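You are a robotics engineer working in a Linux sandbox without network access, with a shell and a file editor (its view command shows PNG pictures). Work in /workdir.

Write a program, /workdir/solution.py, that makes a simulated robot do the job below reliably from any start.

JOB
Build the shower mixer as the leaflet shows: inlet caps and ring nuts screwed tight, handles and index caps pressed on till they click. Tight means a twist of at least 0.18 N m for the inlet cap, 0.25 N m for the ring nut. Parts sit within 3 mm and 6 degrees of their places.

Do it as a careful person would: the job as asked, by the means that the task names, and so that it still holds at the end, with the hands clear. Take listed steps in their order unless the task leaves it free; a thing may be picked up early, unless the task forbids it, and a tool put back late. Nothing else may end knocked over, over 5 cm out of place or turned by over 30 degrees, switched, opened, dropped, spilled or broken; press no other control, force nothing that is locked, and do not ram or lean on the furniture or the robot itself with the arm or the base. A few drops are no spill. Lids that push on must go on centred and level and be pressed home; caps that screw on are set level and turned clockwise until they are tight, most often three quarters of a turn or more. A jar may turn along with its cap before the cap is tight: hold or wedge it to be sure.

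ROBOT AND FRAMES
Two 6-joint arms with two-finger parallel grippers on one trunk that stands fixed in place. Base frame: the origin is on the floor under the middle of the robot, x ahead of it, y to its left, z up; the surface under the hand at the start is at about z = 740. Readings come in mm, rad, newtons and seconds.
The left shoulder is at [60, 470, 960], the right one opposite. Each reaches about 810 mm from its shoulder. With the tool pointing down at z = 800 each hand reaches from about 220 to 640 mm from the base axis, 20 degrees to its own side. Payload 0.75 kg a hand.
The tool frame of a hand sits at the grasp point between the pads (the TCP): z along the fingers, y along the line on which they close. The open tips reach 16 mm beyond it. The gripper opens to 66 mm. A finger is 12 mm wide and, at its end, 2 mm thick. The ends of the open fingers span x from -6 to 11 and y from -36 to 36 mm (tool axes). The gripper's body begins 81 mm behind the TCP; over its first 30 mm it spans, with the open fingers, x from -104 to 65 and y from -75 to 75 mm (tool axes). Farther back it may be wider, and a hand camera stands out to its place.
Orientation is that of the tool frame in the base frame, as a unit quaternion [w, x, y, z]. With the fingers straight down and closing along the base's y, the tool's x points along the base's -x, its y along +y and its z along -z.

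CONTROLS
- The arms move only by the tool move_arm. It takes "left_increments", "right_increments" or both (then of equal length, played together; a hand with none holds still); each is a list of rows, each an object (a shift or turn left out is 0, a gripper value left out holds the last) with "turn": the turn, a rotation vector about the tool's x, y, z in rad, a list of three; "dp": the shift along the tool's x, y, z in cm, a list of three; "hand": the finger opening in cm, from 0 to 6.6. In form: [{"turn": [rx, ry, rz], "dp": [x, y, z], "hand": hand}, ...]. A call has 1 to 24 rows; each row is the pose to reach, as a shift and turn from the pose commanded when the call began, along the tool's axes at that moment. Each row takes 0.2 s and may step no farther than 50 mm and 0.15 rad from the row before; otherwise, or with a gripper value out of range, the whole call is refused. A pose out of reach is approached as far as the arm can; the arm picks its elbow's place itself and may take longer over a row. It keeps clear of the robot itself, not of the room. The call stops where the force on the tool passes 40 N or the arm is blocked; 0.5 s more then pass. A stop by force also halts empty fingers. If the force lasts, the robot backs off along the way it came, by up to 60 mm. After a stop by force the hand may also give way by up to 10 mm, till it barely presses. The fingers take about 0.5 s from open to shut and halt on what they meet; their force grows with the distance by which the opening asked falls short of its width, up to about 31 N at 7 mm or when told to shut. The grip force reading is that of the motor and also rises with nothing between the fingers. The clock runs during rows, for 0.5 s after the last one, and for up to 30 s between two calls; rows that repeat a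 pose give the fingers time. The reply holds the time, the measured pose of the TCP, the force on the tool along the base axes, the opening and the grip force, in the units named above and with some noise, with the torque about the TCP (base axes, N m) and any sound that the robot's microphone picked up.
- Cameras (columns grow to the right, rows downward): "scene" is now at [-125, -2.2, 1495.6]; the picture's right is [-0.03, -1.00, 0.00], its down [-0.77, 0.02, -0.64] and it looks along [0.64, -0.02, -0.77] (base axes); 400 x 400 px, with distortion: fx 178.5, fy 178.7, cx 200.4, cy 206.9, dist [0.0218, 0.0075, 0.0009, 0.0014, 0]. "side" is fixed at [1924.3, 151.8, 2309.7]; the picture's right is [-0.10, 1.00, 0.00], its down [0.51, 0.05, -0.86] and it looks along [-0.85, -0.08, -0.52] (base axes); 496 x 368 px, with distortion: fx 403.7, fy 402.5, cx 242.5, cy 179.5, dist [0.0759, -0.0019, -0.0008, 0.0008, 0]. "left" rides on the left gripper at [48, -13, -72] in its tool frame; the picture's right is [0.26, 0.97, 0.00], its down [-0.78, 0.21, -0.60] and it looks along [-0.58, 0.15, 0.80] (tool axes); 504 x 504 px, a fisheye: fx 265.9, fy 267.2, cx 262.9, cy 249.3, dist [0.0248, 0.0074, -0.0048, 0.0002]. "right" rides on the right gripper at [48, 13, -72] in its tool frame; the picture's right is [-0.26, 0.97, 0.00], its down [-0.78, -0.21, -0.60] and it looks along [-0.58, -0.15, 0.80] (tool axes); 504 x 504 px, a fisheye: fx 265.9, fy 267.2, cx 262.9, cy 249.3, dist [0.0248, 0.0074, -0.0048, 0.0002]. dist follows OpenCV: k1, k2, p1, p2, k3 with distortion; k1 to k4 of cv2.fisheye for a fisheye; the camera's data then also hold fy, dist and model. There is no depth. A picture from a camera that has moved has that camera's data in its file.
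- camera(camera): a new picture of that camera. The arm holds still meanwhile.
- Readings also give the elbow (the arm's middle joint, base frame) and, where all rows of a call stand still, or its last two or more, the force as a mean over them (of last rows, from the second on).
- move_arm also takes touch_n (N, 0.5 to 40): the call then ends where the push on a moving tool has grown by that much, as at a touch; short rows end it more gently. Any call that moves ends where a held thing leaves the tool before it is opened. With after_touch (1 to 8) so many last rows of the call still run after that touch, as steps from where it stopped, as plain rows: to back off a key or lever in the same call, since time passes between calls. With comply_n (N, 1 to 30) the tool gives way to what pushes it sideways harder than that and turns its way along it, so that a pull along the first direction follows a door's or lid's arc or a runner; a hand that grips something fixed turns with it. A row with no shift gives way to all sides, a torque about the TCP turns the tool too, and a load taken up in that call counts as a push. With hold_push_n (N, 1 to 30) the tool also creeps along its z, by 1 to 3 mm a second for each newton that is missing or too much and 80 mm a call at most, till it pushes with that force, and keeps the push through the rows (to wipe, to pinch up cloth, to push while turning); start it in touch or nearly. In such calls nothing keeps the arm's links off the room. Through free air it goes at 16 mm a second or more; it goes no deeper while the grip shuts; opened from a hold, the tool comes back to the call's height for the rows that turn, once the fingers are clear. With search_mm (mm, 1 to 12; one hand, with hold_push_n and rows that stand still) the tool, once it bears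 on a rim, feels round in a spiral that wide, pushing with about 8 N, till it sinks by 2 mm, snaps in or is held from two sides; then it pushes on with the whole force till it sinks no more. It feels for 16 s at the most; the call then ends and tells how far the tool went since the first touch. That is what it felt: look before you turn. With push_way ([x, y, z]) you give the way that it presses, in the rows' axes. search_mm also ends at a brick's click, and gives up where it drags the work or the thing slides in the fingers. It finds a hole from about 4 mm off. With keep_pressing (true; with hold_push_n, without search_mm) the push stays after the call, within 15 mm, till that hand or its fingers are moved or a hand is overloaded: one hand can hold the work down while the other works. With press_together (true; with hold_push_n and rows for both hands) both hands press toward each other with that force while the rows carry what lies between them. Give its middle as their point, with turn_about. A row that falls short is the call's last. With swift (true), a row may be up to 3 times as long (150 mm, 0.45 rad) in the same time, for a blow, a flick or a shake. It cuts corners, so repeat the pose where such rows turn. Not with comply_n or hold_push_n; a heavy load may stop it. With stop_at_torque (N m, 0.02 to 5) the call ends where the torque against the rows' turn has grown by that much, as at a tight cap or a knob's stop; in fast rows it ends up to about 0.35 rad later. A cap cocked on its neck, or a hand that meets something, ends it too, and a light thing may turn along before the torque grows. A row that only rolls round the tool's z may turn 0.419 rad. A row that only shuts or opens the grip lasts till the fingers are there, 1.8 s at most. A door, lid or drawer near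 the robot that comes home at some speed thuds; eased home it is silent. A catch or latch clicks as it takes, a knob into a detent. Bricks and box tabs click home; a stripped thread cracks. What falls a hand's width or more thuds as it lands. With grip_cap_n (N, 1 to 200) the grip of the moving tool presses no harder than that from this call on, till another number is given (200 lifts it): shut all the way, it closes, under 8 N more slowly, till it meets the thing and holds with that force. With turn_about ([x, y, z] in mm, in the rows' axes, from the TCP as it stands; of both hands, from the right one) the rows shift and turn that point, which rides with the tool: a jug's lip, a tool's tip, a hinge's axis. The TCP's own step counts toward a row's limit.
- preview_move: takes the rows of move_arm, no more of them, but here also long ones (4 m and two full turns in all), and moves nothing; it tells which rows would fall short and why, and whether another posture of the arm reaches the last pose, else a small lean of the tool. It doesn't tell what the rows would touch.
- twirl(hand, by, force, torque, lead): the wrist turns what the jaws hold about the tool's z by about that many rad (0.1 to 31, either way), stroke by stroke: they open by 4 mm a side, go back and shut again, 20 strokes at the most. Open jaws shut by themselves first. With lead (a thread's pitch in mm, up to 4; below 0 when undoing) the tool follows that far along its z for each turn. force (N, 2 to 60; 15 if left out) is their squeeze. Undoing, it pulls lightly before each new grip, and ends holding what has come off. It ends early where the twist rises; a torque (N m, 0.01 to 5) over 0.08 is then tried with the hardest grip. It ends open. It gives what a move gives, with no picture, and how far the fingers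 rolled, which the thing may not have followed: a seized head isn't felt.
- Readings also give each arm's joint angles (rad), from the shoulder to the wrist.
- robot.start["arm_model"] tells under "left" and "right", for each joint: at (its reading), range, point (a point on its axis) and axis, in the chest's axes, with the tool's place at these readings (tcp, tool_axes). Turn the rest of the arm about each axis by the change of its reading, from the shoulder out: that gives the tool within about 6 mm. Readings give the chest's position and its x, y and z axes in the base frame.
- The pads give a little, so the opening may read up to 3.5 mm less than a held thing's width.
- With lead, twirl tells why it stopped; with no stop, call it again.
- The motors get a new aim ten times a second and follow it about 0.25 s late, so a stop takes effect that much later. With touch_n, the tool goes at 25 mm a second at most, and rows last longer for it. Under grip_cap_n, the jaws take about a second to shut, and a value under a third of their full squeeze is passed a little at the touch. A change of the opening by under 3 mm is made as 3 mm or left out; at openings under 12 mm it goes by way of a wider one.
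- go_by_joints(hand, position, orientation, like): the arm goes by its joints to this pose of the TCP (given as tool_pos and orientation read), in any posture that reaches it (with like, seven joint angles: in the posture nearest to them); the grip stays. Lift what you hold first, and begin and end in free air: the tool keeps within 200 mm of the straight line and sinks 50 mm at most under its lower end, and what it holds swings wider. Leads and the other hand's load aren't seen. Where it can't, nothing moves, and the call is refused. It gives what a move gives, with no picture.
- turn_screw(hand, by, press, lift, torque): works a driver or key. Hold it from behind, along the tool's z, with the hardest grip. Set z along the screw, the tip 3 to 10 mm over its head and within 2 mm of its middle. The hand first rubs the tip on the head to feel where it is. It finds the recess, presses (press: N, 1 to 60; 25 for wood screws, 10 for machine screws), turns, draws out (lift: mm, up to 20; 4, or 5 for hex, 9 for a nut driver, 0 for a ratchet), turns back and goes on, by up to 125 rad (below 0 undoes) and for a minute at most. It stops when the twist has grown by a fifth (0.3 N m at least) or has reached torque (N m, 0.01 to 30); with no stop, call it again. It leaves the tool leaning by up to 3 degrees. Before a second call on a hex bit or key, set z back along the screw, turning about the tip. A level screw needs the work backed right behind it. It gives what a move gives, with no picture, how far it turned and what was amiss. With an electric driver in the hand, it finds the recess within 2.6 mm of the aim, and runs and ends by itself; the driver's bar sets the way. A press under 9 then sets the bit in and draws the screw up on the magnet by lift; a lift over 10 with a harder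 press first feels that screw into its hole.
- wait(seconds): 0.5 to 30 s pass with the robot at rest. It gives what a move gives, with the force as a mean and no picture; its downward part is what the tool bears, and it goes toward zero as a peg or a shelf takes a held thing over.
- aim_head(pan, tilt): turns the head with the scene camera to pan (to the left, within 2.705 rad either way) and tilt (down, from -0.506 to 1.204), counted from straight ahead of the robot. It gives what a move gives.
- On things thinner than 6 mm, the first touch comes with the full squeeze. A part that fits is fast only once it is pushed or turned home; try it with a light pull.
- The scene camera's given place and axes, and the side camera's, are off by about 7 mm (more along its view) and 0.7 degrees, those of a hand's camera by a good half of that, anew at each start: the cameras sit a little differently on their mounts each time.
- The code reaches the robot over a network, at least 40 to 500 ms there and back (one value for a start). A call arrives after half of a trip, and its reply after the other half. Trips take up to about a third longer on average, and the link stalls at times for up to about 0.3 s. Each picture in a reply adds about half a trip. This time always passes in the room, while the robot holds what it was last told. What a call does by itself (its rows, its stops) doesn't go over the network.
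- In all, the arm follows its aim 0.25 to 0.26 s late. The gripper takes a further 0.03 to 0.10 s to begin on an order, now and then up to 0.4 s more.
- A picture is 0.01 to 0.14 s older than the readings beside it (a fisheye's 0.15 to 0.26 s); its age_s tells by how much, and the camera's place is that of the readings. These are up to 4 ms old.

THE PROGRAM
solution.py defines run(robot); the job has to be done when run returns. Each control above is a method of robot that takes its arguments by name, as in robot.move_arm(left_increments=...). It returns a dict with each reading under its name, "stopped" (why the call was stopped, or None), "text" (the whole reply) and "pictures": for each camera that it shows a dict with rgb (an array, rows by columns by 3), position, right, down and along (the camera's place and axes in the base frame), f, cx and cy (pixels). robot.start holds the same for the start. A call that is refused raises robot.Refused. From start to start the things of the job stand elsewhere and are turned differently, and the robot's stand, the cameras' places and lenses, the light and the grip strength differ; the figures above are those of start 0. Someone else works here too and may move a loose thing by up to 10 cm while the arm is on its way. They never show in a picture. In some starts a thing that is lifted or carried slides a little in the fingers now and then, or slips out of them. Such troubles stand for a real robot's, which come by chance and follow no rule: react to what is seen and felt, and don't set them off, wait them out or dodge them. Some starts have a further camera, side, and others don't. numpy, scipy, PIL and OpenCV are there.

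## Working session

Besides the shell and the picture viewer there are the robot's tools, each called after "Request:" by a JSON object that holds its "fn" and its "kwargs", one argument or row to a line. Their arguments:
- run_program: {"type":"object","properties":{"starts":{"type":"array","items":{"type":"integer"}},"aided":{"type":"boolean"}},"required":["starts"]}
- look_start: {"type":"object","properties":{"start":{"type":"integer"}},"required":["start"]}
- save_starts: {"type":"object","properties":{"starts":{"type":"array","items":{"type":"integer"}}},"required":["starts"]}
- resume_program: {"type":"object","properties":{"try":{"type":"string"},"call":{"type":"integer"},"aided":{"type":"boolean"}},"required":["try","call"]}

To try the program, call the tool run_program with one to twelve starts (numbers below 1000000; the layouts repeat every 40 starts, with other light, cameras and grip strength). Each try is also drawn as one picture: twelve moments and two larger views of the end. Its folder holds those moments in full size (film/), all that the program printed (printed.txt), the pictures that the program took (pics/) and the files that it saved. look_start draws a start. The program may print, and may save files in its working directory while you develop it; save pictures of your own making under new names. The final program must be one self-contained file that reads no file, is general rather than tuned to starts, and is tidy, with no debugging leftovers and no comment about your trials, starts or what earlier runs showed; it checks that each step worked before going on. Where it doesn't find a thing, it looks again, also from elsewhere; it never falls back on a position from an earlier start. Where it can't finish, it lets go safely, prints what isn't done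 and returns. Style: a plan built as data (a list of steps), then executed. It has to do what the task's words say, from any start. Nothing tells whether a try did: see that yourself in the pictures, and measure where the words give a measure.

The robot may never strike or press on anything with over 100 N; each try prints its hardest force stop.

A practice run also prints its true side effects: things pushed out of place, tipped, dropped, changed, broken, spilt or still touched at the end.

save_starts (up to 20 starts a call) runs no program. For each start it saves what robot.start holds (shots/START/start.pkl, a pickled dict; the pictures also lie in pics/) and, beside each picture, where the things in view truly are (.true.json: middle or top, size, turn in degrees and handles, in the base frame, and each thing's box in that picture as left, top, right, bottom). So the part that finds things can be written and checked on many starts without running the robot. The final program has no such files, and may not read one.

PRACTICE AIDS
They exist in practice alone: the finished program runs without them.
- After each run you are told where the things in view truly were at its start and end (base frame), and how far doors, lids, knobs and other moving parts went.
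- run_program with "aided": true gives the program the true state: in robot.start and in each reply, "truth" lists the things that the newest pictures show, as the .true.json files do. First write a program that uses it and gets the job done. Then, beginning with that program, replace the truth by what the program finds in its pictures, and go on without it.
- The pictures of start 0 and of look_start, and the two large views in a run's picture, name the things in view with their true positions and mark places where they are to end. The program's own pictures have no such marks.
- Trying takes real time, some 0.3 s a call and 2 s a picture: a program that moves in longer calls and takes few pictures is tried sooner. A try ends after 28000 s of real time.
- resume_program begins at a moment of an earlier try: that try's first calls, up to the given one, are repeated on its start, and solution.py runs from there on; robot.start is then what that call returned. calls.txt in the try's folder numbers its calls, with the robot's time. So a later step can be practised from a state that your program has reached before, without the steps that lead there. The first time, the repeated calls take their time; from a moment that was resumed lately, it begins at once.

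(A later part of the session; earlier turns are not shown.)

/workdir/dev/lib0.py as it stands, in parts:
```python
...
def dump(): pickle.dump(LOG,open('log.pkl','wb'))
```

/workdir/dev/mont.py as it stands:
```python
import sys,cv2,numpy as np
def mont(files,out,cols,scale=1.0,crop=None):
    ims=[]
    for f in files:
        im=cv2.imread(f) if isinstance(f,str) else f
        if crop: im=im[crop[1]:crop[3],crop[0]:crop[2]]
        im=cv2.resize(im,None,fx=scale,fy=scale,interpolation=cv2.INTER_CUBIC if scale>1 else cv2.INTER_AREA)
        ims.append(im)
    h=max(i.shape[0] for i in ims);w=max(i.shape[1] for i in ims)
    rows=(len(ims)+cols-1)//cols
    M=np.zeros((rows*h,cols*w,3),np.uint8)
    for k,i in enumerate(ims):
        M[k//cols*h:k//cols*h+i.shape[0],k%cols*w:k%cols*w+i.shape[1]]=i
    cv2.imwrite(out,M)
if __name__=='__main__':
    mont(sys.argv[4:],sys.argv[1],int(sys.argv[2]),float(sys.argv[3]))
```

View /workdir/dev/m.png

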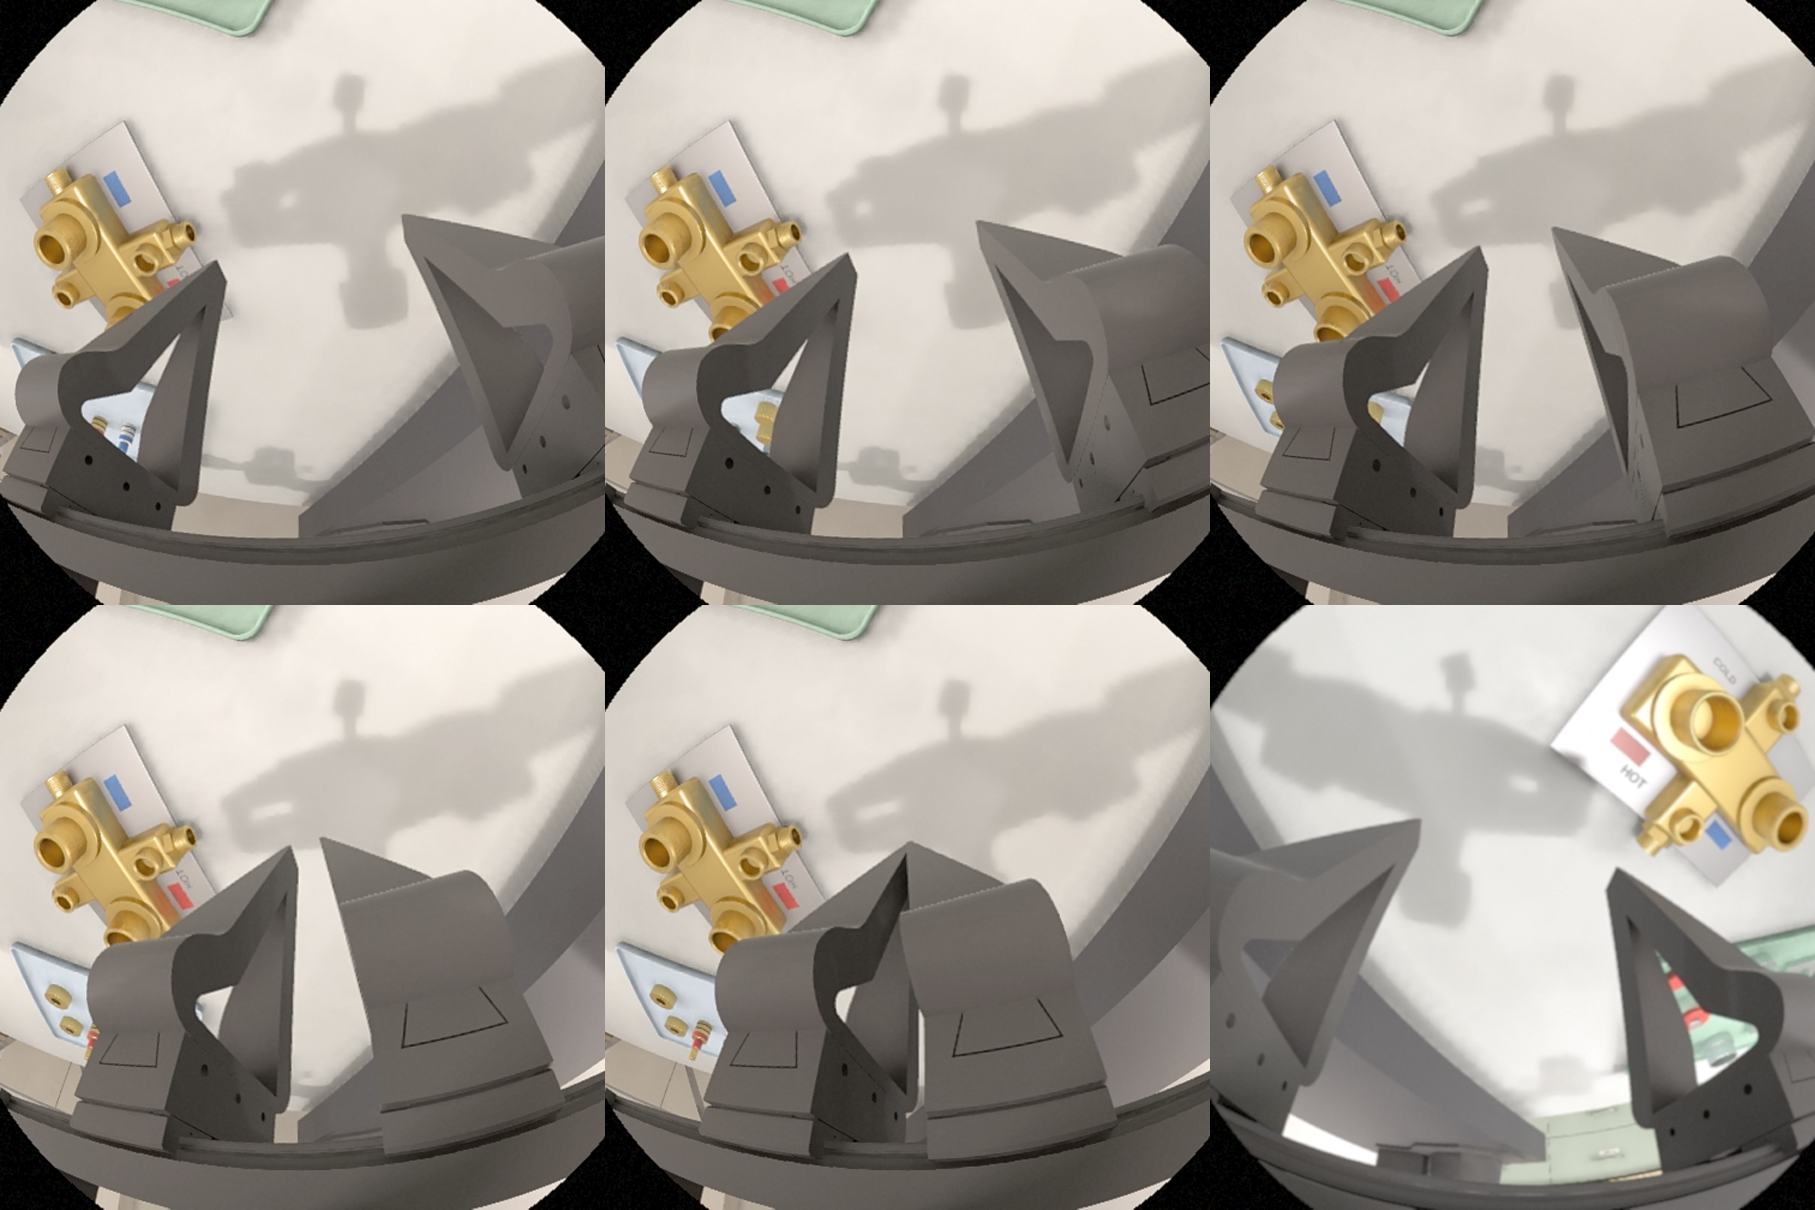

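```bash
mkdir -p /workdir/src && cd /workdir && cat > src/a_math.py <<'E'
import math
from collections import namedtuple

import cv2
import numpy as np

# ---------------------------------------------------------------- geometry

EX, EY, EZ = np.eye(3)


def rot(v):
    return cv2.Rodrigues(np.asarray(v, float))[0]


def rotvec(R):
    w = np.array([R[2, 1] - R[1, 2], R[0, 2] - R[2, 0], R[1, 0] - R[0, 1]]) / 2
    s, c = np.linalg.norm(w), (np.trace(R) - 1) / 2
    if c < -0.99:
        return cv2.Rodrigues(np.ascontiguousarray(R))[0].ravel()
    return w * (math.atan2(s, c) / s if s > 1e-12 else 1.0)


def norm(v):
    return np.linalg.norm(v, axis=-1)


def unit(v):
    v = np.asarray(v, float)
    return v / (norm(v)[..., None] + 1e-12)


def dot(a, b):
    return (a * b).sum(-1)


def wrap(a):
    return (a + math.pi) % (2 * math.pi) - math.pi


def nearest_rotation(M):
    u, _, v = np.linalg.svd(M)
    return u @ v


def quat_matrix(q):
    q = unit(q)
    return rot(unit(q[1:]) * 2 * math.atan2(norm(q[1:]), q[0]))


def turn_between(a, b):
    """The smallest rotation that takes direction a to direction b."""
    c = np.cross(a, b)
    return rot(unit(c) * math.atan2(norm(c), a @ b))


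def pose(R=None, p=(0, 0, 0)):
    T = np.eye(4)
    if R is not None:
        T[:3, :3] = R
    T[:3, 3] = p
    return T


def flat_pose(x, y, z, yaw=0.0):
    return pose(rot(EZ * yaw), (x, y, z))


def yaw_of(T):
    return math.atan2(T[1, 0], T[0, 0])


def inv(T):
    return pose(T[:3, :3].T, -T[:3, :3].T @ T[:3, 3])


def apply(T, X):
    return np.asarray(X, float) @ T[:3, :3].T + T[:3, 3]


def nudge(d):
    """The pose made of a shift d[:3] and a rotation vector d[3:]."""
    return pose(rot(d[3:]), d[:3])


def twist(T):
    return np.r_[T[:3, 3], rotvec(T[:3, :3])]


def moved(T, shift):
    return pose(T[:3, :3], T[:3, 3] + shift)


def sample(image, uv):
    """Bilinear samples of an image at an array of pixel places."""
    flat = np.asarray(uv, np.float32).reshape(-1, 2)
    n = len(flat)
    flat = np.vstack([flat, np.zeros((-n % 512 + 512, 2), np.float32)]).reshape(-1, 512, 2)
    out = cv2.remap(image, flat, None, cv2.INTER_LINEAR, borderMode=cv2.BORDER_REPLICATE)
    return out.reshape(-1, *image.shape[2:])[:n].reshape(uv.shape[:-1] + image.shape[2:])

E
cat > src/b_shape.py <<'E'

# ---------------------------------------------------------------- shapes

GREY, BRASS, RED, BLUE, CHROME, DARK, BORE = range(7)
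TINT = np.array([[0, 0, 0], [.65, .1, -.75], [.82, -.41, -.41], [-.7, -.05, .75], [0, 0, 0], [0, 0, 0],
                 [.65, .1, -.75]])


class Shape:
    """A rigid thing as solids that hide what is behind them and as samples along its edges.

    An edge sample is a point on the core of a rounded edge, with its tangent, the normals of the
    two faces that meet there, the radius of the rounding, its stuff, and how well it shows as an
    outline and as a crease."""

    def __init__(self):
        self.edges = np.zeros((0, 18))
        self.rods, self.blocks = [], []

    def add(self, core, tangent, n1, n2, radius, stuff, outline, crease, kind=0):
        rows = np.zeros((len(core), 18))
        rows[:, 0:3], rows[:, 3:6], rows[:, 6:9], rows[:, 9:12] = core, tangent, n1, n2
        rows[:, 12:17] = radius, stuff, outline, crease, kind
        rows[:, 17] = self.edges[:, 17].max(initial=-1) + 1
        self.edges = np.vstack([self.edges, rows])

    def line(self, a, b, n1, n2, radius, stuff, outline, crease, kind=0, step=2.5):
        a, b = np.array(a, float), np.array(b, float)
        n = max(2, int(norm(b - a) / step))
        core = a + np.outer((np.arange(n) + .5) / n, b - a)
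        self.add(core, unit(b - a), n1, n2, radius, stuff, outline, crease, kind)

    def ring(self, at, r, z, face, side, radius, stuff, outline, crease, kind=0):
        """A circular edge between a face looking up (+1) or down and a wall looking out (+1) or in."""
        n = int(np.clip(r * 3.5, 24, 64))
        a = np.arange(n) * 2 * math.pi / n
        out = np.c_[np.cos(a), np.sin(a), np.zeros(n)]
        core = np.array([at[0], at[1], z - face * radius]) + out * (r - side * radius)
        self.add(core, np.cross(EZ, out), EZ * face, out * side, radius, stuff, outline, crease, kind)

    def rod(self, at, r, z0, z1, stuff, fillet=0.0, top=0.5, sides=1.0, foot=1.0, seam=0.0, bore=0.0):
        self.rods.append((at[0], at[1], r, z0, z1, stuff, bore))
        self.ring(at, r, z1, 1, 1, fillet, stuff, 1.0 if top else 0.0, top)
        if foot:
            self.ring(at, r, z0, -1, 1, min(fillet, 0.5), stuff, foot, 0)
        if seam:
            self.ring(at, r, z0, 1, 1, 0, stuff, 0, seam)
        if sides and z1 - z0 > 3:
            for way in (1, -1):
                self.line((*at, z0 + 1), (*at, z1 - 1), EX, EX, r, stuff, sides, 0, way, 1.5)

    def hole(self, at, r, z, fillet, stuff, weight):
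        self.ring(at, r, z, 1, -1, fillet, stuff, weight, weight, 2)

    def block(self, lo, hi, stuff, fillet=0.0, outline=1.0, crease=0.0, foot=1.0):
        lo, hi = np.array(lo, float), np.array(hi, float)
        self.blocks.append((*lo, *hi, stuff))
        ends = {-1: lo + fillet, 1: hi - fillet}
        for k in range(3):
            i, j = (k + 1) % 3, (k + 2) % 3
            for si in (-1, 1):
                for sj in (-1, 1):
                    a, b = ends[-1].copy(), ends[1].copy()
                    a[i], a[j] = b[i], b[j] = ends[si][i], ends[sj][j]
                    low = (i == 2 and si < 0) or (j == 2 and sj < 0)
                    if b[k] - a[k] > 6:
                        self.line(a, b, np.eye(3)[i] * si, np.eye(3)[j] * sj, fillet, stuff,
                                  outline * (foot if low else 1), 0 if low else crease, step=3.5)

    def patch(self, x0, x1, y0, y1, z, stuff, weight):
        corners = [(x0, y0, z), (x1, y0, z), (x1, y1, z), (x0, y1, z)]
        for k in range(4):
            a, b = np.array(corners[k]), np.array(corners[(k + 1) % 4])
            self.line(a, b, EZ, np.cross(unit(b - a), EZ), 0, stuff, weight, weight, 3, 2.0)

    def joined(self, other, at):
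        """This shape with another one standing at a place in its frame."""
        s = Shape()
        rows = other.edges.copy()
        rows[:, :3] += at
        rows[:, 17] += self.edges[:, 17].max(initial=-1) + 1
        s.edges = np.vstack([self.edges, rows])
        s.rods = self.rods + [(x + at[0], y + at[1], r, z0 + at[2], z1 + at[2], *more)
                              for x, y, r, z0, z1, *more in other.rods]
        s.blocks = self.blocks + [(*(np.array(b[:3]) + at), *(np.array(b[3:6]) + at), b[6]) for b in other.blocks]
        return s

    def cast(self, eye, rays):
        """How far each ray from the eye goes till it meets a solid, and that solid's stuff."""
        depths, stuffs = [np.full((len(rays), 1), 1e6)], [-1]
        d = np.where(np.abs(rays) < 1e-9, 1e-9, rays)
        if self.rods:
            x, y, r, z0, z1, stuff, _ = np.array(self.rods).T
            ox, oy = eye[0] - x, eye[1] - y
            a = (d[:, 0] ** 2 + d[:, 1] ** 2)[:, None]
            b = d[:, :1] * ox + d[:, 1:2] * oy
            disc = b * b - a * (ox * ox + oy * oy - r * r)
            root = np.sqrt(np.maximum(disc, 0))
            t0, t1 = (z0 - eye[2]) / d[:, 2:], (z1 - eye[2]) / d[:, 2:]
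            near = np.maximum((-b - root) / a, np.minimum(t0, t1))
            far = np.minimum((-b + root) / a, np.maximum(t0, t1))
            depths.append(np.where((disc > 0) & (near < far) & (near > 0), near, 2e6))
            stuffs += list(stuff)
        if self.blocks:
            B = np.array(self.blocks)
            t0, t1 = (B[:, :3] - eye) / d[:, None], (B[:, 3:6] - eye) / d[:, None]
            near, far = np.minimum(t0, t1).max(2), np.maximum(t0, t1).min(2)
            depths.append(np.where((near < far) & (near > 0), near, 2e6))
            stuffs += list(B[:, 6])
        depths = np.hstack(depths)
        return depths.min(1), np.array(stuffs, int)[depths.argmin(1)]

    def contour(self, eye):
        """The edges that show from the eye: points, outward normals, weights, stuff inside and
        outside, and the number of the edge that each belongs to."""
        E = self.edges
        core, tangent, n1, n2 = E[:, 0:3], E[:, 3:6], E[:, 6:9], E[:, 9:12]
        radius, stuff, outline, crease, kind = E[:, 12:17].T
        v = unit(eye - core)
        across = unit(np.cross(tangent, v))
        f1, f2 = dot(n1, v), dot(n2, v)
        wall = np.abs(kind) == 1
        rim = ((f1 > 0) != (f2 > 0)) & (kind != 3) | wall
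        both = (f1 > 0) & ((f2 > 0) | (kind == 3)) & ~wall
        out = across * np.where(wall, kind, np.sign(dot(across, np.where(rim[:, None], n1 + n2, n2))))[:, None]
        lean = (radius / norm(eye - core))[:, None]
        X = core + radius[:, None] * np.where(rim[:, None], out * np.sqrt(1 - lean ** 2) + v * lean, unit(n1 + n2))
        weight = np.where(rim, outline, np.where(both, crease, 0))
        keep = weight > 0
        X, out, weight, stuff, kind, rim = X[keep], out[keep], weight[keep], stuff[keep], kind[keep], rim[keep]
        reach = norm(X - eye)
        probe = X + out * np.where(rim & (kind < 2), 1.5, 0)[:, None]
        depth, behind = self.cast(eye, unit(probe - eye))
        seen = depth > reach - 1.2
        behind = np.where(kind == 2, BORE, np.where(kind == 3, GREY, np.where(rim, behind, stuff)))
        return X[seen], out[seen], weight[seen], stuff[seen].astype(int), behind[seen].astype(int), E[keep, 17][seen]

E
cat > dev/bodym.py <<'E'
G0=dict(px=88,py=64,pz=5,lx0=36,lx1=62,ly0=-40,ly1=-28,tx=42,ro=16,rr=13,rb=11,tz=58,fr=24.4,fz=37,fz0=33,bx=67,by=22,bz=33,bf=3,ax=14,ay=60,az=28,af=3,iy=47.4,iz=39,io=10,ii=7.3,tf=0.8,hf=0.5)
def make_body(g):
    s=Shape()
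    s.block((-g['px'],-g['py'],0),(g['px'],g['py'],g['pz']),GREY,0,0.6,0.6,0.0)
    s.block((-g['bx'],-g['by'],g['pz']-3),(g['bx'],g['by'],g['bz']),BRASS,g['bf'],0.7,0,0)
    s.block((-g['ax'],-g['ay'],g['pz']-3),(g['ax'],g['ay'],g['az']),BRASS,g['af'],0.7,0,0)
    for sg,st,r in((-1,RED,g['rr']),(1,BLUE,g['rb'])):
        x=sorted([sg*g['lx0'],sg*g['lx1']])
        s.patch(x[0],x[1],g['ly0'],g['ly1'],g['pz'],st,1.0)
        at=(sg*g['tx'],0)
        s.rod(at,g['fr'],g['fz0'],g['fz'],BRASS,0.4,top=0.7,sides=0,foot=0.5)
        s.rod(at,g['ro'],g['fz'],g['tz'],BRASS,g['tf'],top=0.01,foot=0,seam=0.5)
        s.hole(at,r,g['tz'],g['hf'],BRASS,1.0)
        at=(0,sg*g['iy'])
        s.rod(at,g['io'],g['az'],g['iz'],BRASS,g['tf'],top=0.01,foot=0,seam=0.3)
        s.hole(at,g['ii'],g['iz'],g['hf'],BRASS,1.0)
        s.blocks.append((-10,min(sg*60,sg*77),6,10,max(sg*60,sg*77),26,BRASS))
    s.blocks.append((66,-8,10,82,8,26,BRASS))
    return s
E
cat > src/c_view.py <<'E'

# ---------------------------------------------------------------- pictures

Fit = namedtuple("Fit", "pose info support count")


class View:
    """One picture with its lens. Poses handed to it are those of a thing in the camera's frame."""

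    def __init__(self, picture, white=None):
        self.f = np.array([picture["f"], picture.get("fy", picture["f"])])
        self.c = np.array([picture["cx"], picture["cy"]])
        self.dist = np.array(picture.get("dist", [0] * 5), float)
        self.fisheye = picture.get("model") == "fisheye"
        axes = np.array([picture["right"], picture["down"], picture["along"]]).T
        self.given = pose(nearest_rotation(axes), picture["position"])
        self.raw = np.asarray(picture["rgb"])
        self.blind = np.zeros(self.raw.shape[:2], np.uint8)
        if self.fisheye:
            v, u = np.mgrid[:self.raw.shape[0], :self.raw.shape[1]]
            self.blind[np.hypot(u - self.c[0], v - self.c[1]) > 1.02 * self.f[0]] = 1
        self.white = self.find_white() if white is None else white
        self.rgb = cv2.GaussianBlur((self.raw / self.white).astype(np.float32), (0, 0), 0.6)
        self.in_front = []

    def find_white(self):
        """The colour of the bare table: the commonest tint among bright, nearly grey pixels."""
        px = self.raw[::3, ::3].reshape(-1, 3).astype(float) + 1
        tint = np.log(px[:, [0, 2]] / px[:, 1:2])
        ok = (px[:, 1] > 90) & (px.max(1) < 252) & (np.abs(tint).max(1) < 0.2)
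        if ok.sum() < 50:
            return np.full(3, 200.0)
        mid = np.median(tint[ok], 0)
        for width in (0.12, 0.08, 0.05):
            near = ok & (norm(tint - mid) < width)
            mid = tint[near].mean(0) if near.any() else mid
        return 200 * np.exp([mid[0], 0, mid[1]])

    def project(self, X):
        k = self.dist
        if self.fisheye:
            r = np.hypot(X[..., 0], X[..., 1]) + 1e-9
            a = np.arctan2(r, X[..., 2])
            s = a * a
            scale = a * (1 + s * (k[0] + s * (k[1] + s * (k[2] + s * k[3])))) / r
            return X[..., :2] * scale[..., None] * self.f + self.c
        xy = X[..., :2] / np.maximum(X[..., 2:], 1e-6)
        s = dot(xy, xy)[..., None]
        skew = 2 * k[[2, 3]] * xy.prod(-1)[..., None] + k[[3, 2]] * (s + 2 * xy * xy)
        return (xy * (1 + s * (k[0] + s * k[1])) + skew) * self.f + self.c

    def rays(self, uv):
        goal = np.asarray(uv, float)
        xy = (goal - self.c) / self.f
        for _ in range(6):
            a = norm(xy)[..., None] + 1e-9
            ray = np.concatenate([xy * np.sin(a) / a, np.cos(a)] if self.fisheye else [xy, a * 0 + 1], -1)
            xy = xy + (goal - self.project(ray)) / self.f
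        return unit(ray)

    def clear(self, uv):
        """Which pixel places lie in the picture and not behind the hand."""
        h, w = self.blind.shape
        u, v = np.rint(uv[..., 0]).astype(int), np.rint(uv[..., 1]).astype(int)
        inside = (u > 2) & (v > 2) & (u < w - 3) & (v < h - 3)
        return inside & (self.blind[np.clip(v, 0, h - 1), np.clip(u, 0, w - 1)] == 0)

    def outline(self, shape, T):
        """The edges of a shape that this picture should show, with their normals in the picture."""
        X, out, weight, inner, outer, ids = shape.contour(inv(T)[:3, 3])
        Xc = apply(T, X)
        uv = self.project(Xc)
        n = unit(self.project(apply(T, X + 0.1 * out)) - uv)
        ok = self.clear(uv) & (Xc[:, 2] > 5)
        for other, To in self.in_front:
            if other is not shape:
                for side in (-2.5, 2.5):
                    ray = self.rays(uv + side * n) @ To[:3, :3]
                    ok &= other.cast(inv(To)[:3, 3], ray)[0] > norm(Xc)
        return X[ok], uv[ok], n[ok], weight[ok], inner[ok], outer[ok], ids[ok]

    def strength(self, uv, n, inner, outer, offsets):
        """How strongly each sample's kind of edge shows at offsets along its normal."""
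        along = np.c_[-n[:, 1], n[:, 0]][:, None]
        at = uv[:, None] + offsets[None, :, None] * n[:, None]
        step = 0.7 * n[:, None]
        g = sum(sample(self.rgb, at + s * along - step) - sample(self.rgb, at + s * along + step) for s in (-1, 1)) / 2.8
        level = sample(self.rgb, at).mean(-1).mean(-1, keepdims=True)
        tint = TINT[inner] - TINT[np.maximum(outer, 0)]
        coloured = (norm(tint) > 0.3)[:, None]
        grey = g.mean(-1)
        plain = np.where((outer == BORE)[:, None], np.maximum(grey, -0.4 * grey), 0.8 * norm(g) / 1.732)
        plain = np.where((inner == DARK)[:, None] & (outer != DARK)[:, None], np.maximum(-grey, 0), plain)
        value = np.where(coloured, 1.3 * np.maximum(dot(g, unit(tint)[:, None]), 0), plain)
        return value / (0.25 + level) * self.clear(at)

    def peaks(self, shape, T, reach):
        """For each edge sample, the places along its normal where the picture has an edge."""
        X, uv, n, weight, inner, outer, ids = self.outline(shape, T)
        offsets = np.arange(-reach, reach + 0.1, 0.5)
        s = self.strength(uv, n, inner, outer, offsets)
        a, b, c = s[:, :-2], s[:, 1:-1], s[:, 2:]
        top = (b > a) & (b >= c) & (a > 0) & (c > 0)
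        place = offsets[1:-1] + 0.25 * (a - c) / np.minimum(a - 2 * b + c, -1e-9) * top
        height = np.where(top, b * b / (b * b + 0.03 ** 2), 0) * (0.6 + 0.4 * b / (b.max(1, keepdims=True) + 1e-9))
        return X, uv, n, weight, ids, place, height

    def fit(self, shape, T, prior, scales=(3, 2, 1.2, 0.8), centre=None):
        """Move a shape till its edges lie on those of the picture.

        prior is the information matrix, in the shape's frame, of its pose about centre."""
        centre = T if centre is None else centre
        info, support, count = np.zeros((6, 6)), 0.0, 0
        for scale in scales:
            X, uv, n, weight, ids, place, height = self.peaks(shape, T, math.ceil(2.5 * scale + 1))
            count = len(X)
            if count < 8:
                return Fit(T, np.zeros((6, 6)), 0.0, count)
            slope = np.stack([dot(self.project(apply(T, X + 0.01 * e)) - uv, n) / 0.01 for e in np.eye(3)], 1)
            J = np.hstack([slope, np.cross(X, slope)])
            d, off = np.zeros(6), twist(inv(centre) @ T)
            for _ in range(5):
                miss = place - (J @ d)[:, None]
                vote = height * np.exp(-0.5 * (miss / scale) ** 2)
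                best = vote.argmax(1)[:, None]
                vote, miss = np.take_along_axis(vote, best, 1)[:, 0], np.take_along_axis(miss, best, 1)[:, 0]
                w = weight * vote / (2 * max(scale, 0.8)) ** 2
                info = J.T @ (J * w[:, None])
                d = d + np.linalg.solve(info + prior, J.T @ (w * miss) - prior @ (off + d))
            T = T @ nudge(d)
            support = float(weight @ vote / weight.sum())
        return Fit(T, info, support, count)


def loose(shift, turn):
    """The information matrix of a pose known to these standard deviations."""
    return np.diag(np.r_[np.ones(3) * shift, np.ones(3) * turn] ** -2.0)

E
cat > dev/common.py <<'E'
import sys,pickle,glob,json,time,os
sys.path.insert(0,'/workdir/dev')
def _load(names):
    for f in names: exec(compile(open(f).read(),f,'exec'),globals())
_load(sorted(glob.glob('/workdir/src/[a-z]_*.py')))
from mont import mont
np.set_printoptions(suppress=True,linewidth=200,precision=2)
def pics(run):
    out=[]
    for k,e in pickle.load(open(f'/workdir/runs/{run}/log.pkl','rb')):
        if k=='pic':
            p=dict(list(e['reply']['pictures'].values())[0]);p['truth']=e['reply'].get('truth');p['last']=e['last'];p['tag']=e['tag'];p['side']=e['side'];out.append(p)
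    return out
def truth(start,name):
    T={}
    for f in glob.glob(f'/workdir/shots/{start}/pics/*.true.json'):
        for t in json.load(open(f))['things']:
            if t['name']==name:T[tuple(t['centre'])]=flat_pose(t['centre'][0],t['centre'][1],t['foot_top_z'][0],np.radians(t['yaw']))
    return list(T.values())
def draw(view,items,box=None,s=3,gamma=1,flip=False):
    if box is None: box=(0,0,view.raw.shape[1],view.raw.shape[0])
    elif box=='auto':
        uv=np.vstack([view.outline(sh,T)[1] for sh,T in items]+[np.zeros((0,2))])
        if len(uv)==0: uv=np.array([[100,100],[400,400]])
        lo=np.maximum(uv.min(0)-15,0).astype(int);hi=(uv.max(0)+15).astype(int);box=(*lo,*hi)
        if s>20: s=s/max(hi-lo)
    im=(255*(view.raw[box[1]:box[3],box[0]:box[2],::-1]/255.)**gamma).astype(np.uint8)
    im=cv2.resize(im,None,fx=s,fy=s,interpolation=cv2.INTER_CUBIC)
    for sh,T in items:
        X,uv,n,w,ids,place,h=view.peaks(sh,T,3)
        if not len(X):continue
        vote=(h*np.exp(-0.5*(place/0.8)**2)).max(1)
        for u,v in zip(uv,vote):
            cv2.circle(im,tuple(np.rint(((u-box[:2]+.5)*s-.5)*8).astype(int).tolist()),8,(0,255,0) if v>0.35 else (255,0,255),-1,cv2.LINE_AA,3)
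    return im
def grid(p,box,s,name=None,gamma=1):
    im=cv2.resize((255*(p['rgb'][box[1]:box[3],box[0]:box[2],::-1]/255.)**gamma).astype(np.uint8),None,fx=s,fy=s,interpolation=cv2.INTER_CUBIC)
    if name:cv2.imwrite(name,im)
    return im
E
cat > dev/t1.py <<'E'
from common import *
exec(open('/workdir/dev/bodym.py').read())
B=make_body(G0)
def brass_map(v):
    L=np.log(v.rgb+0.03);w=L[...,0]-L[...,2];r=L[...,0]-L[...,1]
    return (np.clip((w-0.3)/0.3,0,1)*np.clip((0.75*w-r)/0.1,0,1)).astype(np.float32)
def coarse(v,Tc,Tw,span=45):
    m=brass_map(v)
    eye=apply(inv(Tw),Tc[:3,3])
    g=np.array([(x,y,25) for x in np.arange(-100,101,8) for y in np.arange(-96,97,8)],float)
    d,st=B.cast(eye,unit(g-eye));lab=np.where(st==BRASS,1.,-0.7);X=np.where((st==BRASS)[:,None],eye+unit(g-eye)*np.minimum(d,1e3)[:,None],g)
    best=(-1e9,None)
    sh=np.array([(x,y,0) for x in np.arange(-span,span+1,4) for y in np.arange(-span,span+1,4)])
    for dz in (-12,0,12):
      for a in (-.1,-.05,0,.05,.1):
        T=Tw@flat_pose(0,0,dz,a)
        uv=v.project(apply(inv(Tc),apply(T,X)[None]+sh[:,None]))
        sc=(sample(m,uv)*lab).sum(1);k=sc.argmax()
        if sc[k]>best[0]:best=(sc[k],moved(T,sh[k]))
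    return inv(Tc)@best[1]
def darkmask(v):
    g=v.rgb.max(-1);m=((g<0.45)&(v.rgb[...,0]-v.rgb[...,2]<0.08)).astype(np.uint8);m[:170]=0
    m=cv2.morphologyEx(m,cv2.MORPH_OPEN,np.ones((5,5)));n,lab=cv2.connectedComponents(m)
    v.blind|=cv2.dilate((lab==lab[480,250]).astype(np.uint8),np.ones((7,7)))
if __name__=='__main__':
  out=[];ims=[]
  for st in (0,1,4,12,22,34):
    Tw=truth(st,'mixer body')[0]
    for p in pics(f'007_start{st}'):
        if p['tag']!='body':continue
        v=View(p);darkmask(v)
        T=coarse(v,v.given,Tw)
        f=v.fit(B,T,loose(15,0.07),(5,4,3,3,2,2,1.2,0.8,0.8))
        E=Tw@inv(f.pose)@inv(v.given)
        print(st,p['side'],round(f.support,2),f.count,np.degrees(rotvec(E[:3,:3])),apply(E,p['last'][p['side']+'_tool_pos'])-p['last'][p['side']+'_tool_pos']) if st==0 else 0
        out.append((st,p,f.pose,f.support))
        if len(out)%24 in(2,15):ims.append(draw(v,[(B,f.pose)],'auto',480))
  pickle.dump(out,open('/workdir/dev/bodyfits.pkl','wb'));print(np.array([o[3] for o in out]))
  mont(ims,'/workdir/dev/m.png',4)
E
cd dev && time python3 t1.py
```

```text
0 left 0.0 0 [ 0.   -0.    2.86] [  5.8   -9.66 -12.  ]
0 left 0.0 0 [-0. -0. -0.] [ 1. -3. -0.]
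0 left 0.15 55 [-0.99  1.04  2.36] [-2.35 -1.72 10.75]
0 left 0.08 91 [0.11 0.38 3.01] [-6.56 -0.6  14.54]
0 left 0.0 3 [-0.   -0.    2.86] [ 3.04  5.46 12.  ]
0 left 0.0 5 [-0.  0.  0.] [-3.  9. 12.]
0 left 0.1 68 [-0.44 -0.02 -0.3 ] [-0.15  7.02 15.49]
0 left 0.0 0 [-0.  0. -0.] [1. 1. 0.]
0 left 0.0 5 [ 0.   -0.    2.86] [ 4.28 -6.78  0.  ]
0 left 0.74 8 [-0.04 -0.    0.47] [-2.53  7.99 12.66]
0 left 0.08 71 [-0.3   0.6   2.75] [-1.69  4.05 14.65]
0 left 0.14 46 [0.11 0.1  2.21] [-18.99   2.58  16.13]
0 right 0.64 891 [ 1.7   3.1  -2.29] [-4.1  -3.59  7.56]
0 right 0.64 883 [ 1.6   2.98 -2.17] [-3.75 -7.14 10.1 ]
0 right 0.65 854 [ 1.16  3.05 -2.41] [ -0.86 -11.18   9.17]
0 right 0.66 884 [ 1.26  2.89 -2.33] [-5.01 -7.68  9.69]
0 right 0.65 854 [ 1.68  3.36 -2.14] [-3.11 -2.58 10.95]
0 right 0.67 947 [ 1.29  3.25 -2.01] [-5.11 -7.48  8.46]
0 right 0.62 808 [ 1.03  2.48 -2.44] [ -2.79 -10.35   7.46]
0 right 0.65 790 [ 1.55  3.31 -2.04] [ -2.64 -10.38   6.08]
0 right 0.62 847 [ 1.78  3.48 -2.29] [-2.27 -4.06 10.75]
0 right 0.65 900 [ 1.32  2.97 -1.92] [-4.59 -5.47 12.4 ]
0 right 0.66 877 [ 1.29  3.02 -2.14] [-2.01 -9.84  9.68]
0 right 0.64 877 [ 1.27  3.19 -2.43] [-3.73 -9.6   7.21]
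[0.   0.   0.15 0.08 0.   0.   0.1  0.   0.   0.74 0.08 0.14 0.64 0.64 0.65 0.66 0.65 0.67 0.62 0.65 0.62 0.65 0.66 0.64 0.63 0.6  0.59 0.57 0.62 0.55 0.61 0.57 0.64 0.56 0.59 0.62 0.07 0.   0.
 0.   0.06 0.58 0.   0.12 0.07 0.   0.   0.   0.55 0.   0.   0.   0.   0.   0.02 0.   0.   0.   0.07 0.   0.04 0.   0.61 0.   0.   0.09 0.   0.09 0.   0.04 0.02 0.12 0.   0.12 0.   0.   0.   0.
 0.07 0.15 0.56 0.   0.11 0.06 0.53 0.   0.04 0.08 0.   0.   0.12 0.17 0.55 0.04 0.   0.06 0.1  0.09 0.03 0.07 0.06 0.09 0.   0.18 0.   0.   0.05 0.   0.61 0.   0.   0.   0.   0.   0.   0.   0.06
 0.   0.05 0.   0.3  0.03 0.11 0.08 0.   0.   0.17 0.04 0.   0.   0.06 0.07 0.   0.   0.55 0.12 0.   0.   0.   0.   0.42 0.   0.53 0.56]
real	1m11.032s
user	1m6.215s
sys	0m6.600s
```

View /workdir/dev/m.png

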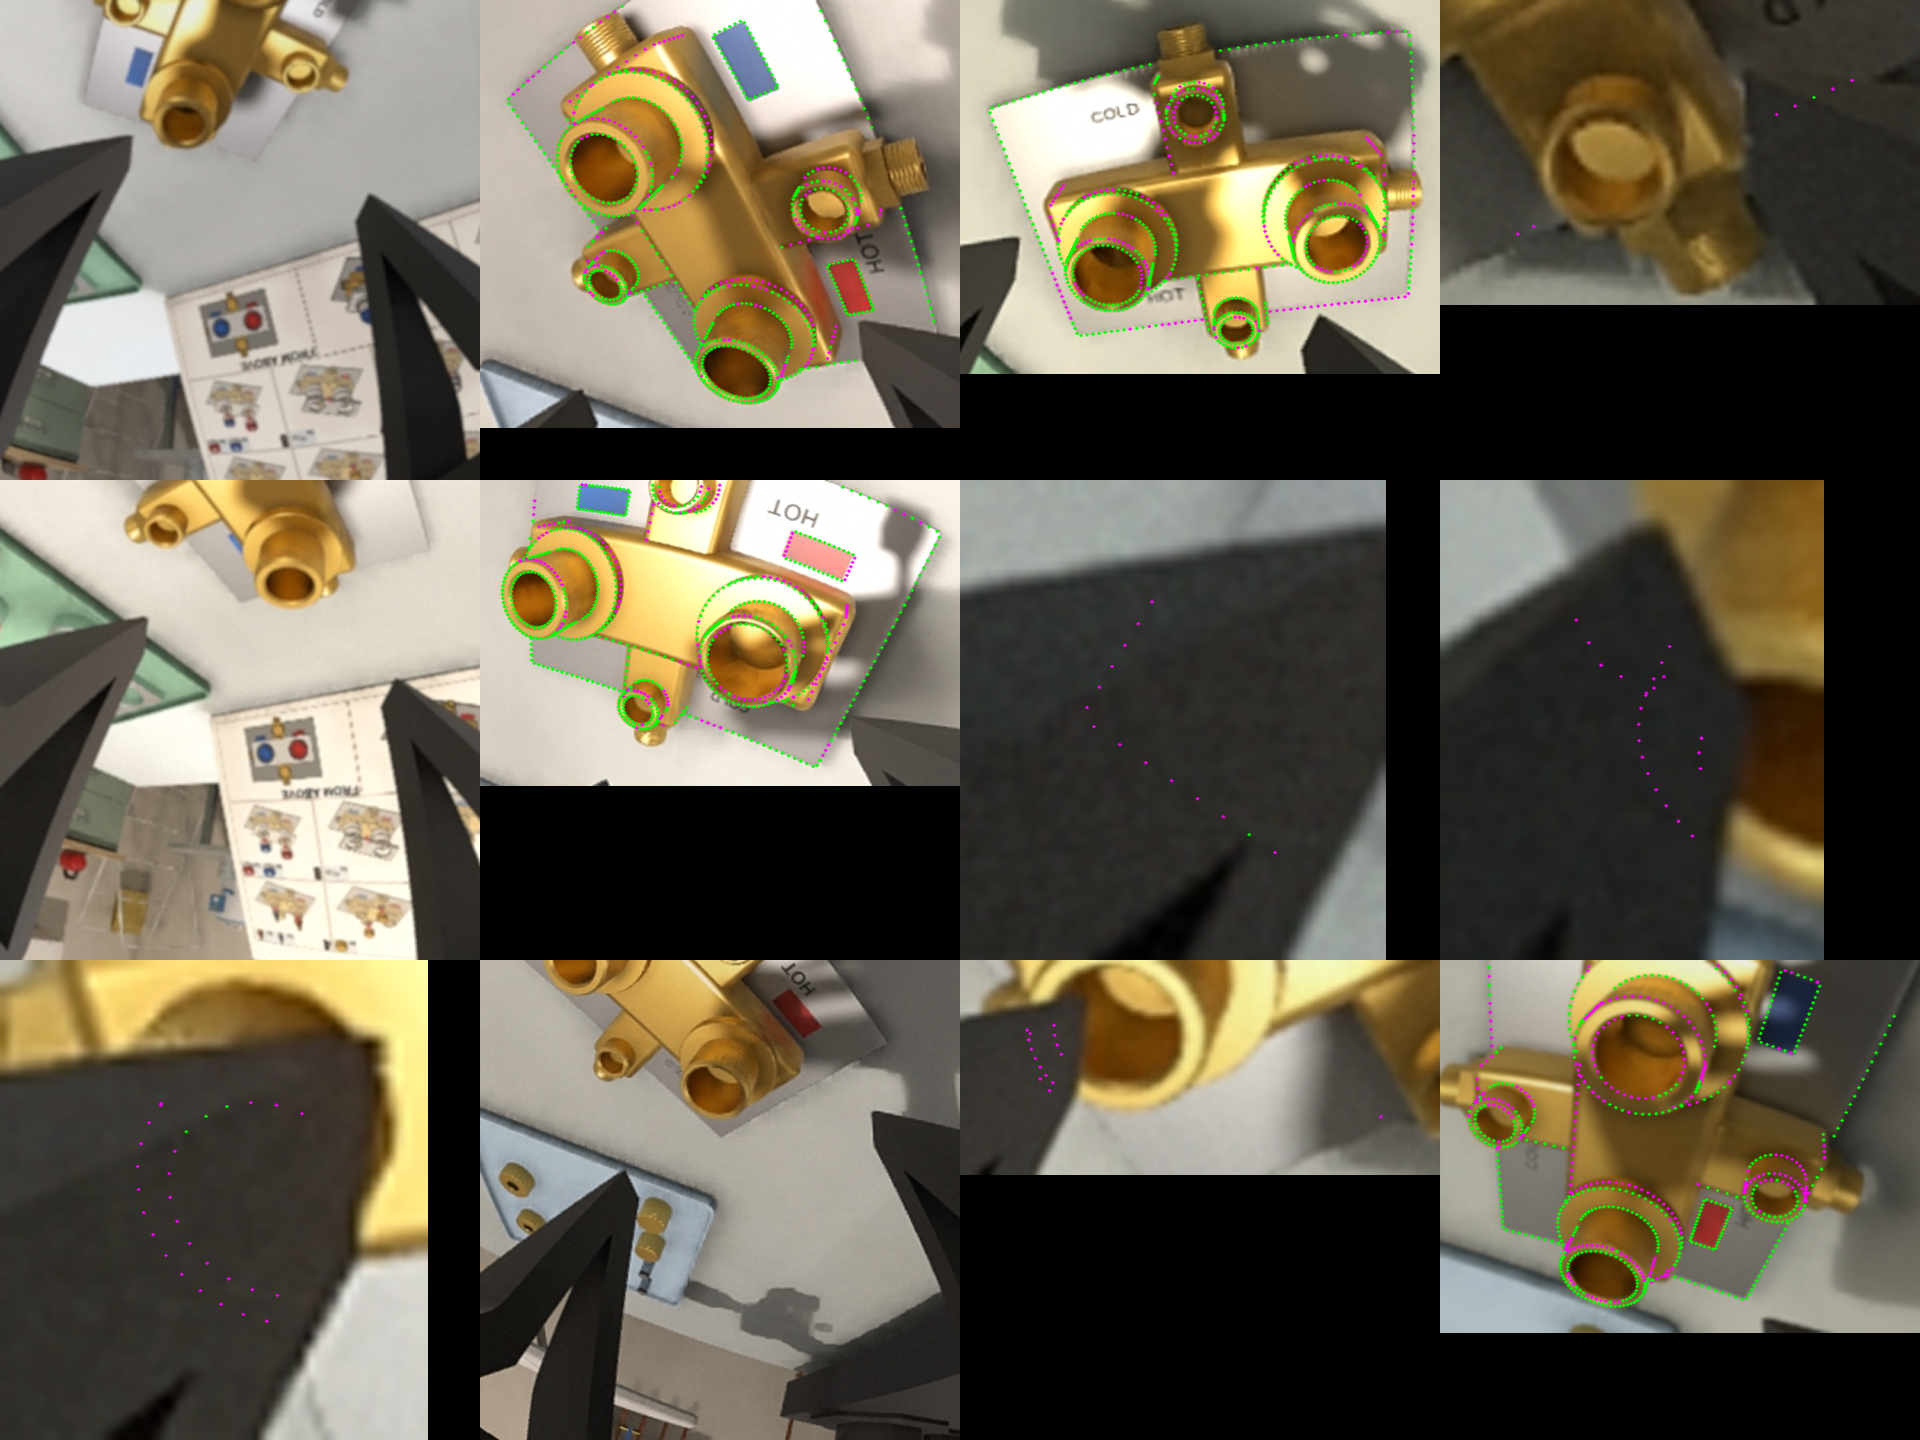

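```bash
cd /workdir/dev && sed -i 's/(lab==lab\[480,250\])/(lab==1+np.bincount(lab.ravel())[1:].argmax())/' t1.py && sed -i 's/if st==0 else 0/if st==99 else 0/' t1.py && python3 t1.py && cat > ba.py <<'E'
from common import *
def bundle(make,g,items,free,iters=4,prior=loose(15,0.07),scale=1.0,verbose=True,sig=2.0):
    """items: list of [view,T]; refines g[free] and the poses"""
    g=dict(g)
    for it in range(iters):
        S=make(g);D=[]
        for k in free:
            h=dict(g);h[k]+=0.02;D.append(make(h))
        H=np.eye(len(free))/sig**2;b=np.zeros(len(free));sup=[]
        for item in items:
            v,T=item[:2];pr=item[2] if len(item)>2 else prior
            f=v.fit(S,T,pr,(1.5,scale));item[1]=T=f.pose;sup.append(f.support)
            X,uv,n,w,ids,place,h=v.peaks(S,T,4)
            if len(X)<10:continue
            vote=h*np.exp(-0.5*(place/scale)**2);k=vote.argmax(1);i=np.arange(len(k));vote=vote[i,k]*w/2.5;miss=place[i,k]
            slope=np.stack([dot(v.project(apply(T,X+0.01*e))-uv,n)/0.01 for e in np.eye(3)],1)
            J=np.hstack([slope,np.cross(X,slope)]);G=np.zeros((len(X),len(free)));eye=inv(T)[:3,3]
            for c,S2 in enumerate(D):
                X2,_,_,_,_,id2=S2.contour(eye)
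                d=norm(X[:,None]-X2[None])+10*(ids[:,None]!=id2[None]);m=d.argmin(1);ok=d.min(1)<0.1
                G[:,c]=dot(X2[m]-X,slope)/0.02*ok
            A=J.T@(J*vote[:,None])+pr;C=G.T@(J*vote[:,None]);K=C@np.linalg.inv(A)
            H+=G.T@(G*vote[:,None])-K@C.T;b+=G.T@(vote*miss)-K@(J.T@(vote*miss))
        d=np.linalg.solve(H,b)*1.4
        for k,x in zip(free,d):g[k]=round(float(g[k]+np.clip(x,-1,1)),2)
        if verbose:print(round(np.mean(sup),3),{k:g[k] for k in free} if it==iters-1 else '')
    print('sd',dict(zip(free,np.sqrt(np.diag(np.linalg.inv(H))).round(2).tolist())))
    return g
E
cat > t2.py <<'E'
from t1 import *
from ba import bundle
O=pickle.load(open('bodyfits.pkl','rb'))
items=[]
for st,p,T,s in O:
    if s>0.55:
        v=View(p);darkmask(v);items.append([v,T])
print(len(items))
items=items[::2]
g=bundle(make_body,G0,items,[k for k in G0 if k not in('px','tz','bf','af','tf','hf')],iters=8)
print(g)
B=make_body(g)
mont([draw(v,[(B,T)],'auto',640) for v,T in items[5::8][:6]],'m.png',3)
E
time python3 t2.py
```

```text
[0.52 0.47 0.5  0.55 0.55 0.49 0.53 0.51 0.51 0.51 0.51 0.55 0.64 0.64 0.65 0.66 0.65 0.67 0.62 0.65 0.62 0.65 0.66 0.64 0.63 0.6  0.59 0.57 0.62 0.55 0.61 0.57 0.64 0.56 0.59 0.62 0.6  0.56 0.57
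 0.6  0.58 0.58 0.58 0.54 0.57 0.61 0.59 0.6  0.56 0.59 0.56 0.57 0.51 0.55 0.55 0.56 0.57 0.57 0.57 0.54 0.62 0.67 0.61 0.66 0.56 0.57 0.65 0.62 0.62 0.65 0.65 0.57 0.61 0.54 0.57 0.57 0.6  0.59
 0.53 0.57 0.56 0.57 0.56 0.57 0.53 0.51 0.56 0.56 0.53 0.51 0.56 0.6  0.55 0.49 0.54 0.55 0.5  0.58 0.55 0.59 0.59 0.56 0.59 0.57 0.58 0.61 0.41 0.61 0.61 0.65 0.66 0.63 0.64 0.64 0.64 0.62 0.62
 0.65 0.6  0.63 0.52 0.52 0.6  0.63 0.56 0.52 0.61 0.58 0.56 0.58 0.57 0.58 0.58 0.58 0.55 0.56 0.58 0.55 0.52 0.55 0.57 0.56 0.53 0.57]
112
0.646 
0.675 
0.68 
0.681 
0.68 
0.681 
0.68 
0.681 {'py': 63.99, 'pz': 5.88, 'lx0': 35.62, 'lx1': 61.64, 'ly0': -40.24, 'ly1': -28.31, 'tx': 42.3, 'ro': 16.4, 'rr': 12.98, 'rb': 11.03, 'fr': 24.52, 'fz': 37.03, 'fz0': 30.88, 'bx': 66.49, 'by': 22.06, 'bz': 33.91, 'ax': 14.18, 'ay': 61.06, 'az': 29.63, 'iy': 47.28, 'iz': 40.06, 'io': 10.15, 'ii': 7.06}
sd {'py': 0.05, 'pz': 0.09, 'lx0': 0.08, 'lx1': 0.08, 'ly0': 0.05, 'ly1': 0.06, 'tx': 0.03, 'ro': 0.02, 'rr': 0.03, 'rb': 0.03, 'fr': 0.02, 'fz': 0.06, 'fz0': 0.21, 'bx': 0.14, 'by': 0.11, 'bz': 0.2, 'ax': 0.06, 'ay': 0.1, 'az': 0.12, 'iy': 0.04, 'iz': 0.06, 'io': 0.03, 'ii': 0.03}
{'px': 88, 'py': 63.99, 'pz': 5.88, 'lx0': 35.62, 'lx1': 61.64, 'ly0': -40.24, 'ly1': -28.31, 'tx': 42.3, 'ro': 16.4, 'rr': 12.98, 'rb': 11.03, 'tz': 58, 'fr': 24.52, 'fz': 37.03, 'fz0': 30.88, 'bx': 66.49, 'by': 22.06, 'bz': 33.91, 'bf': 3, 'ax': 14.18, 'ay': 61.06, 'az': 29.63, 'af': 3, 'iy': 47.28, 'iz': 40.06, 'io': 10.15, 'ii': 7.06, 'tf': 0.8, 'hf': 0.5}
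real	4m39.894s
user	4m24.850s
sys	0m14.156s
```

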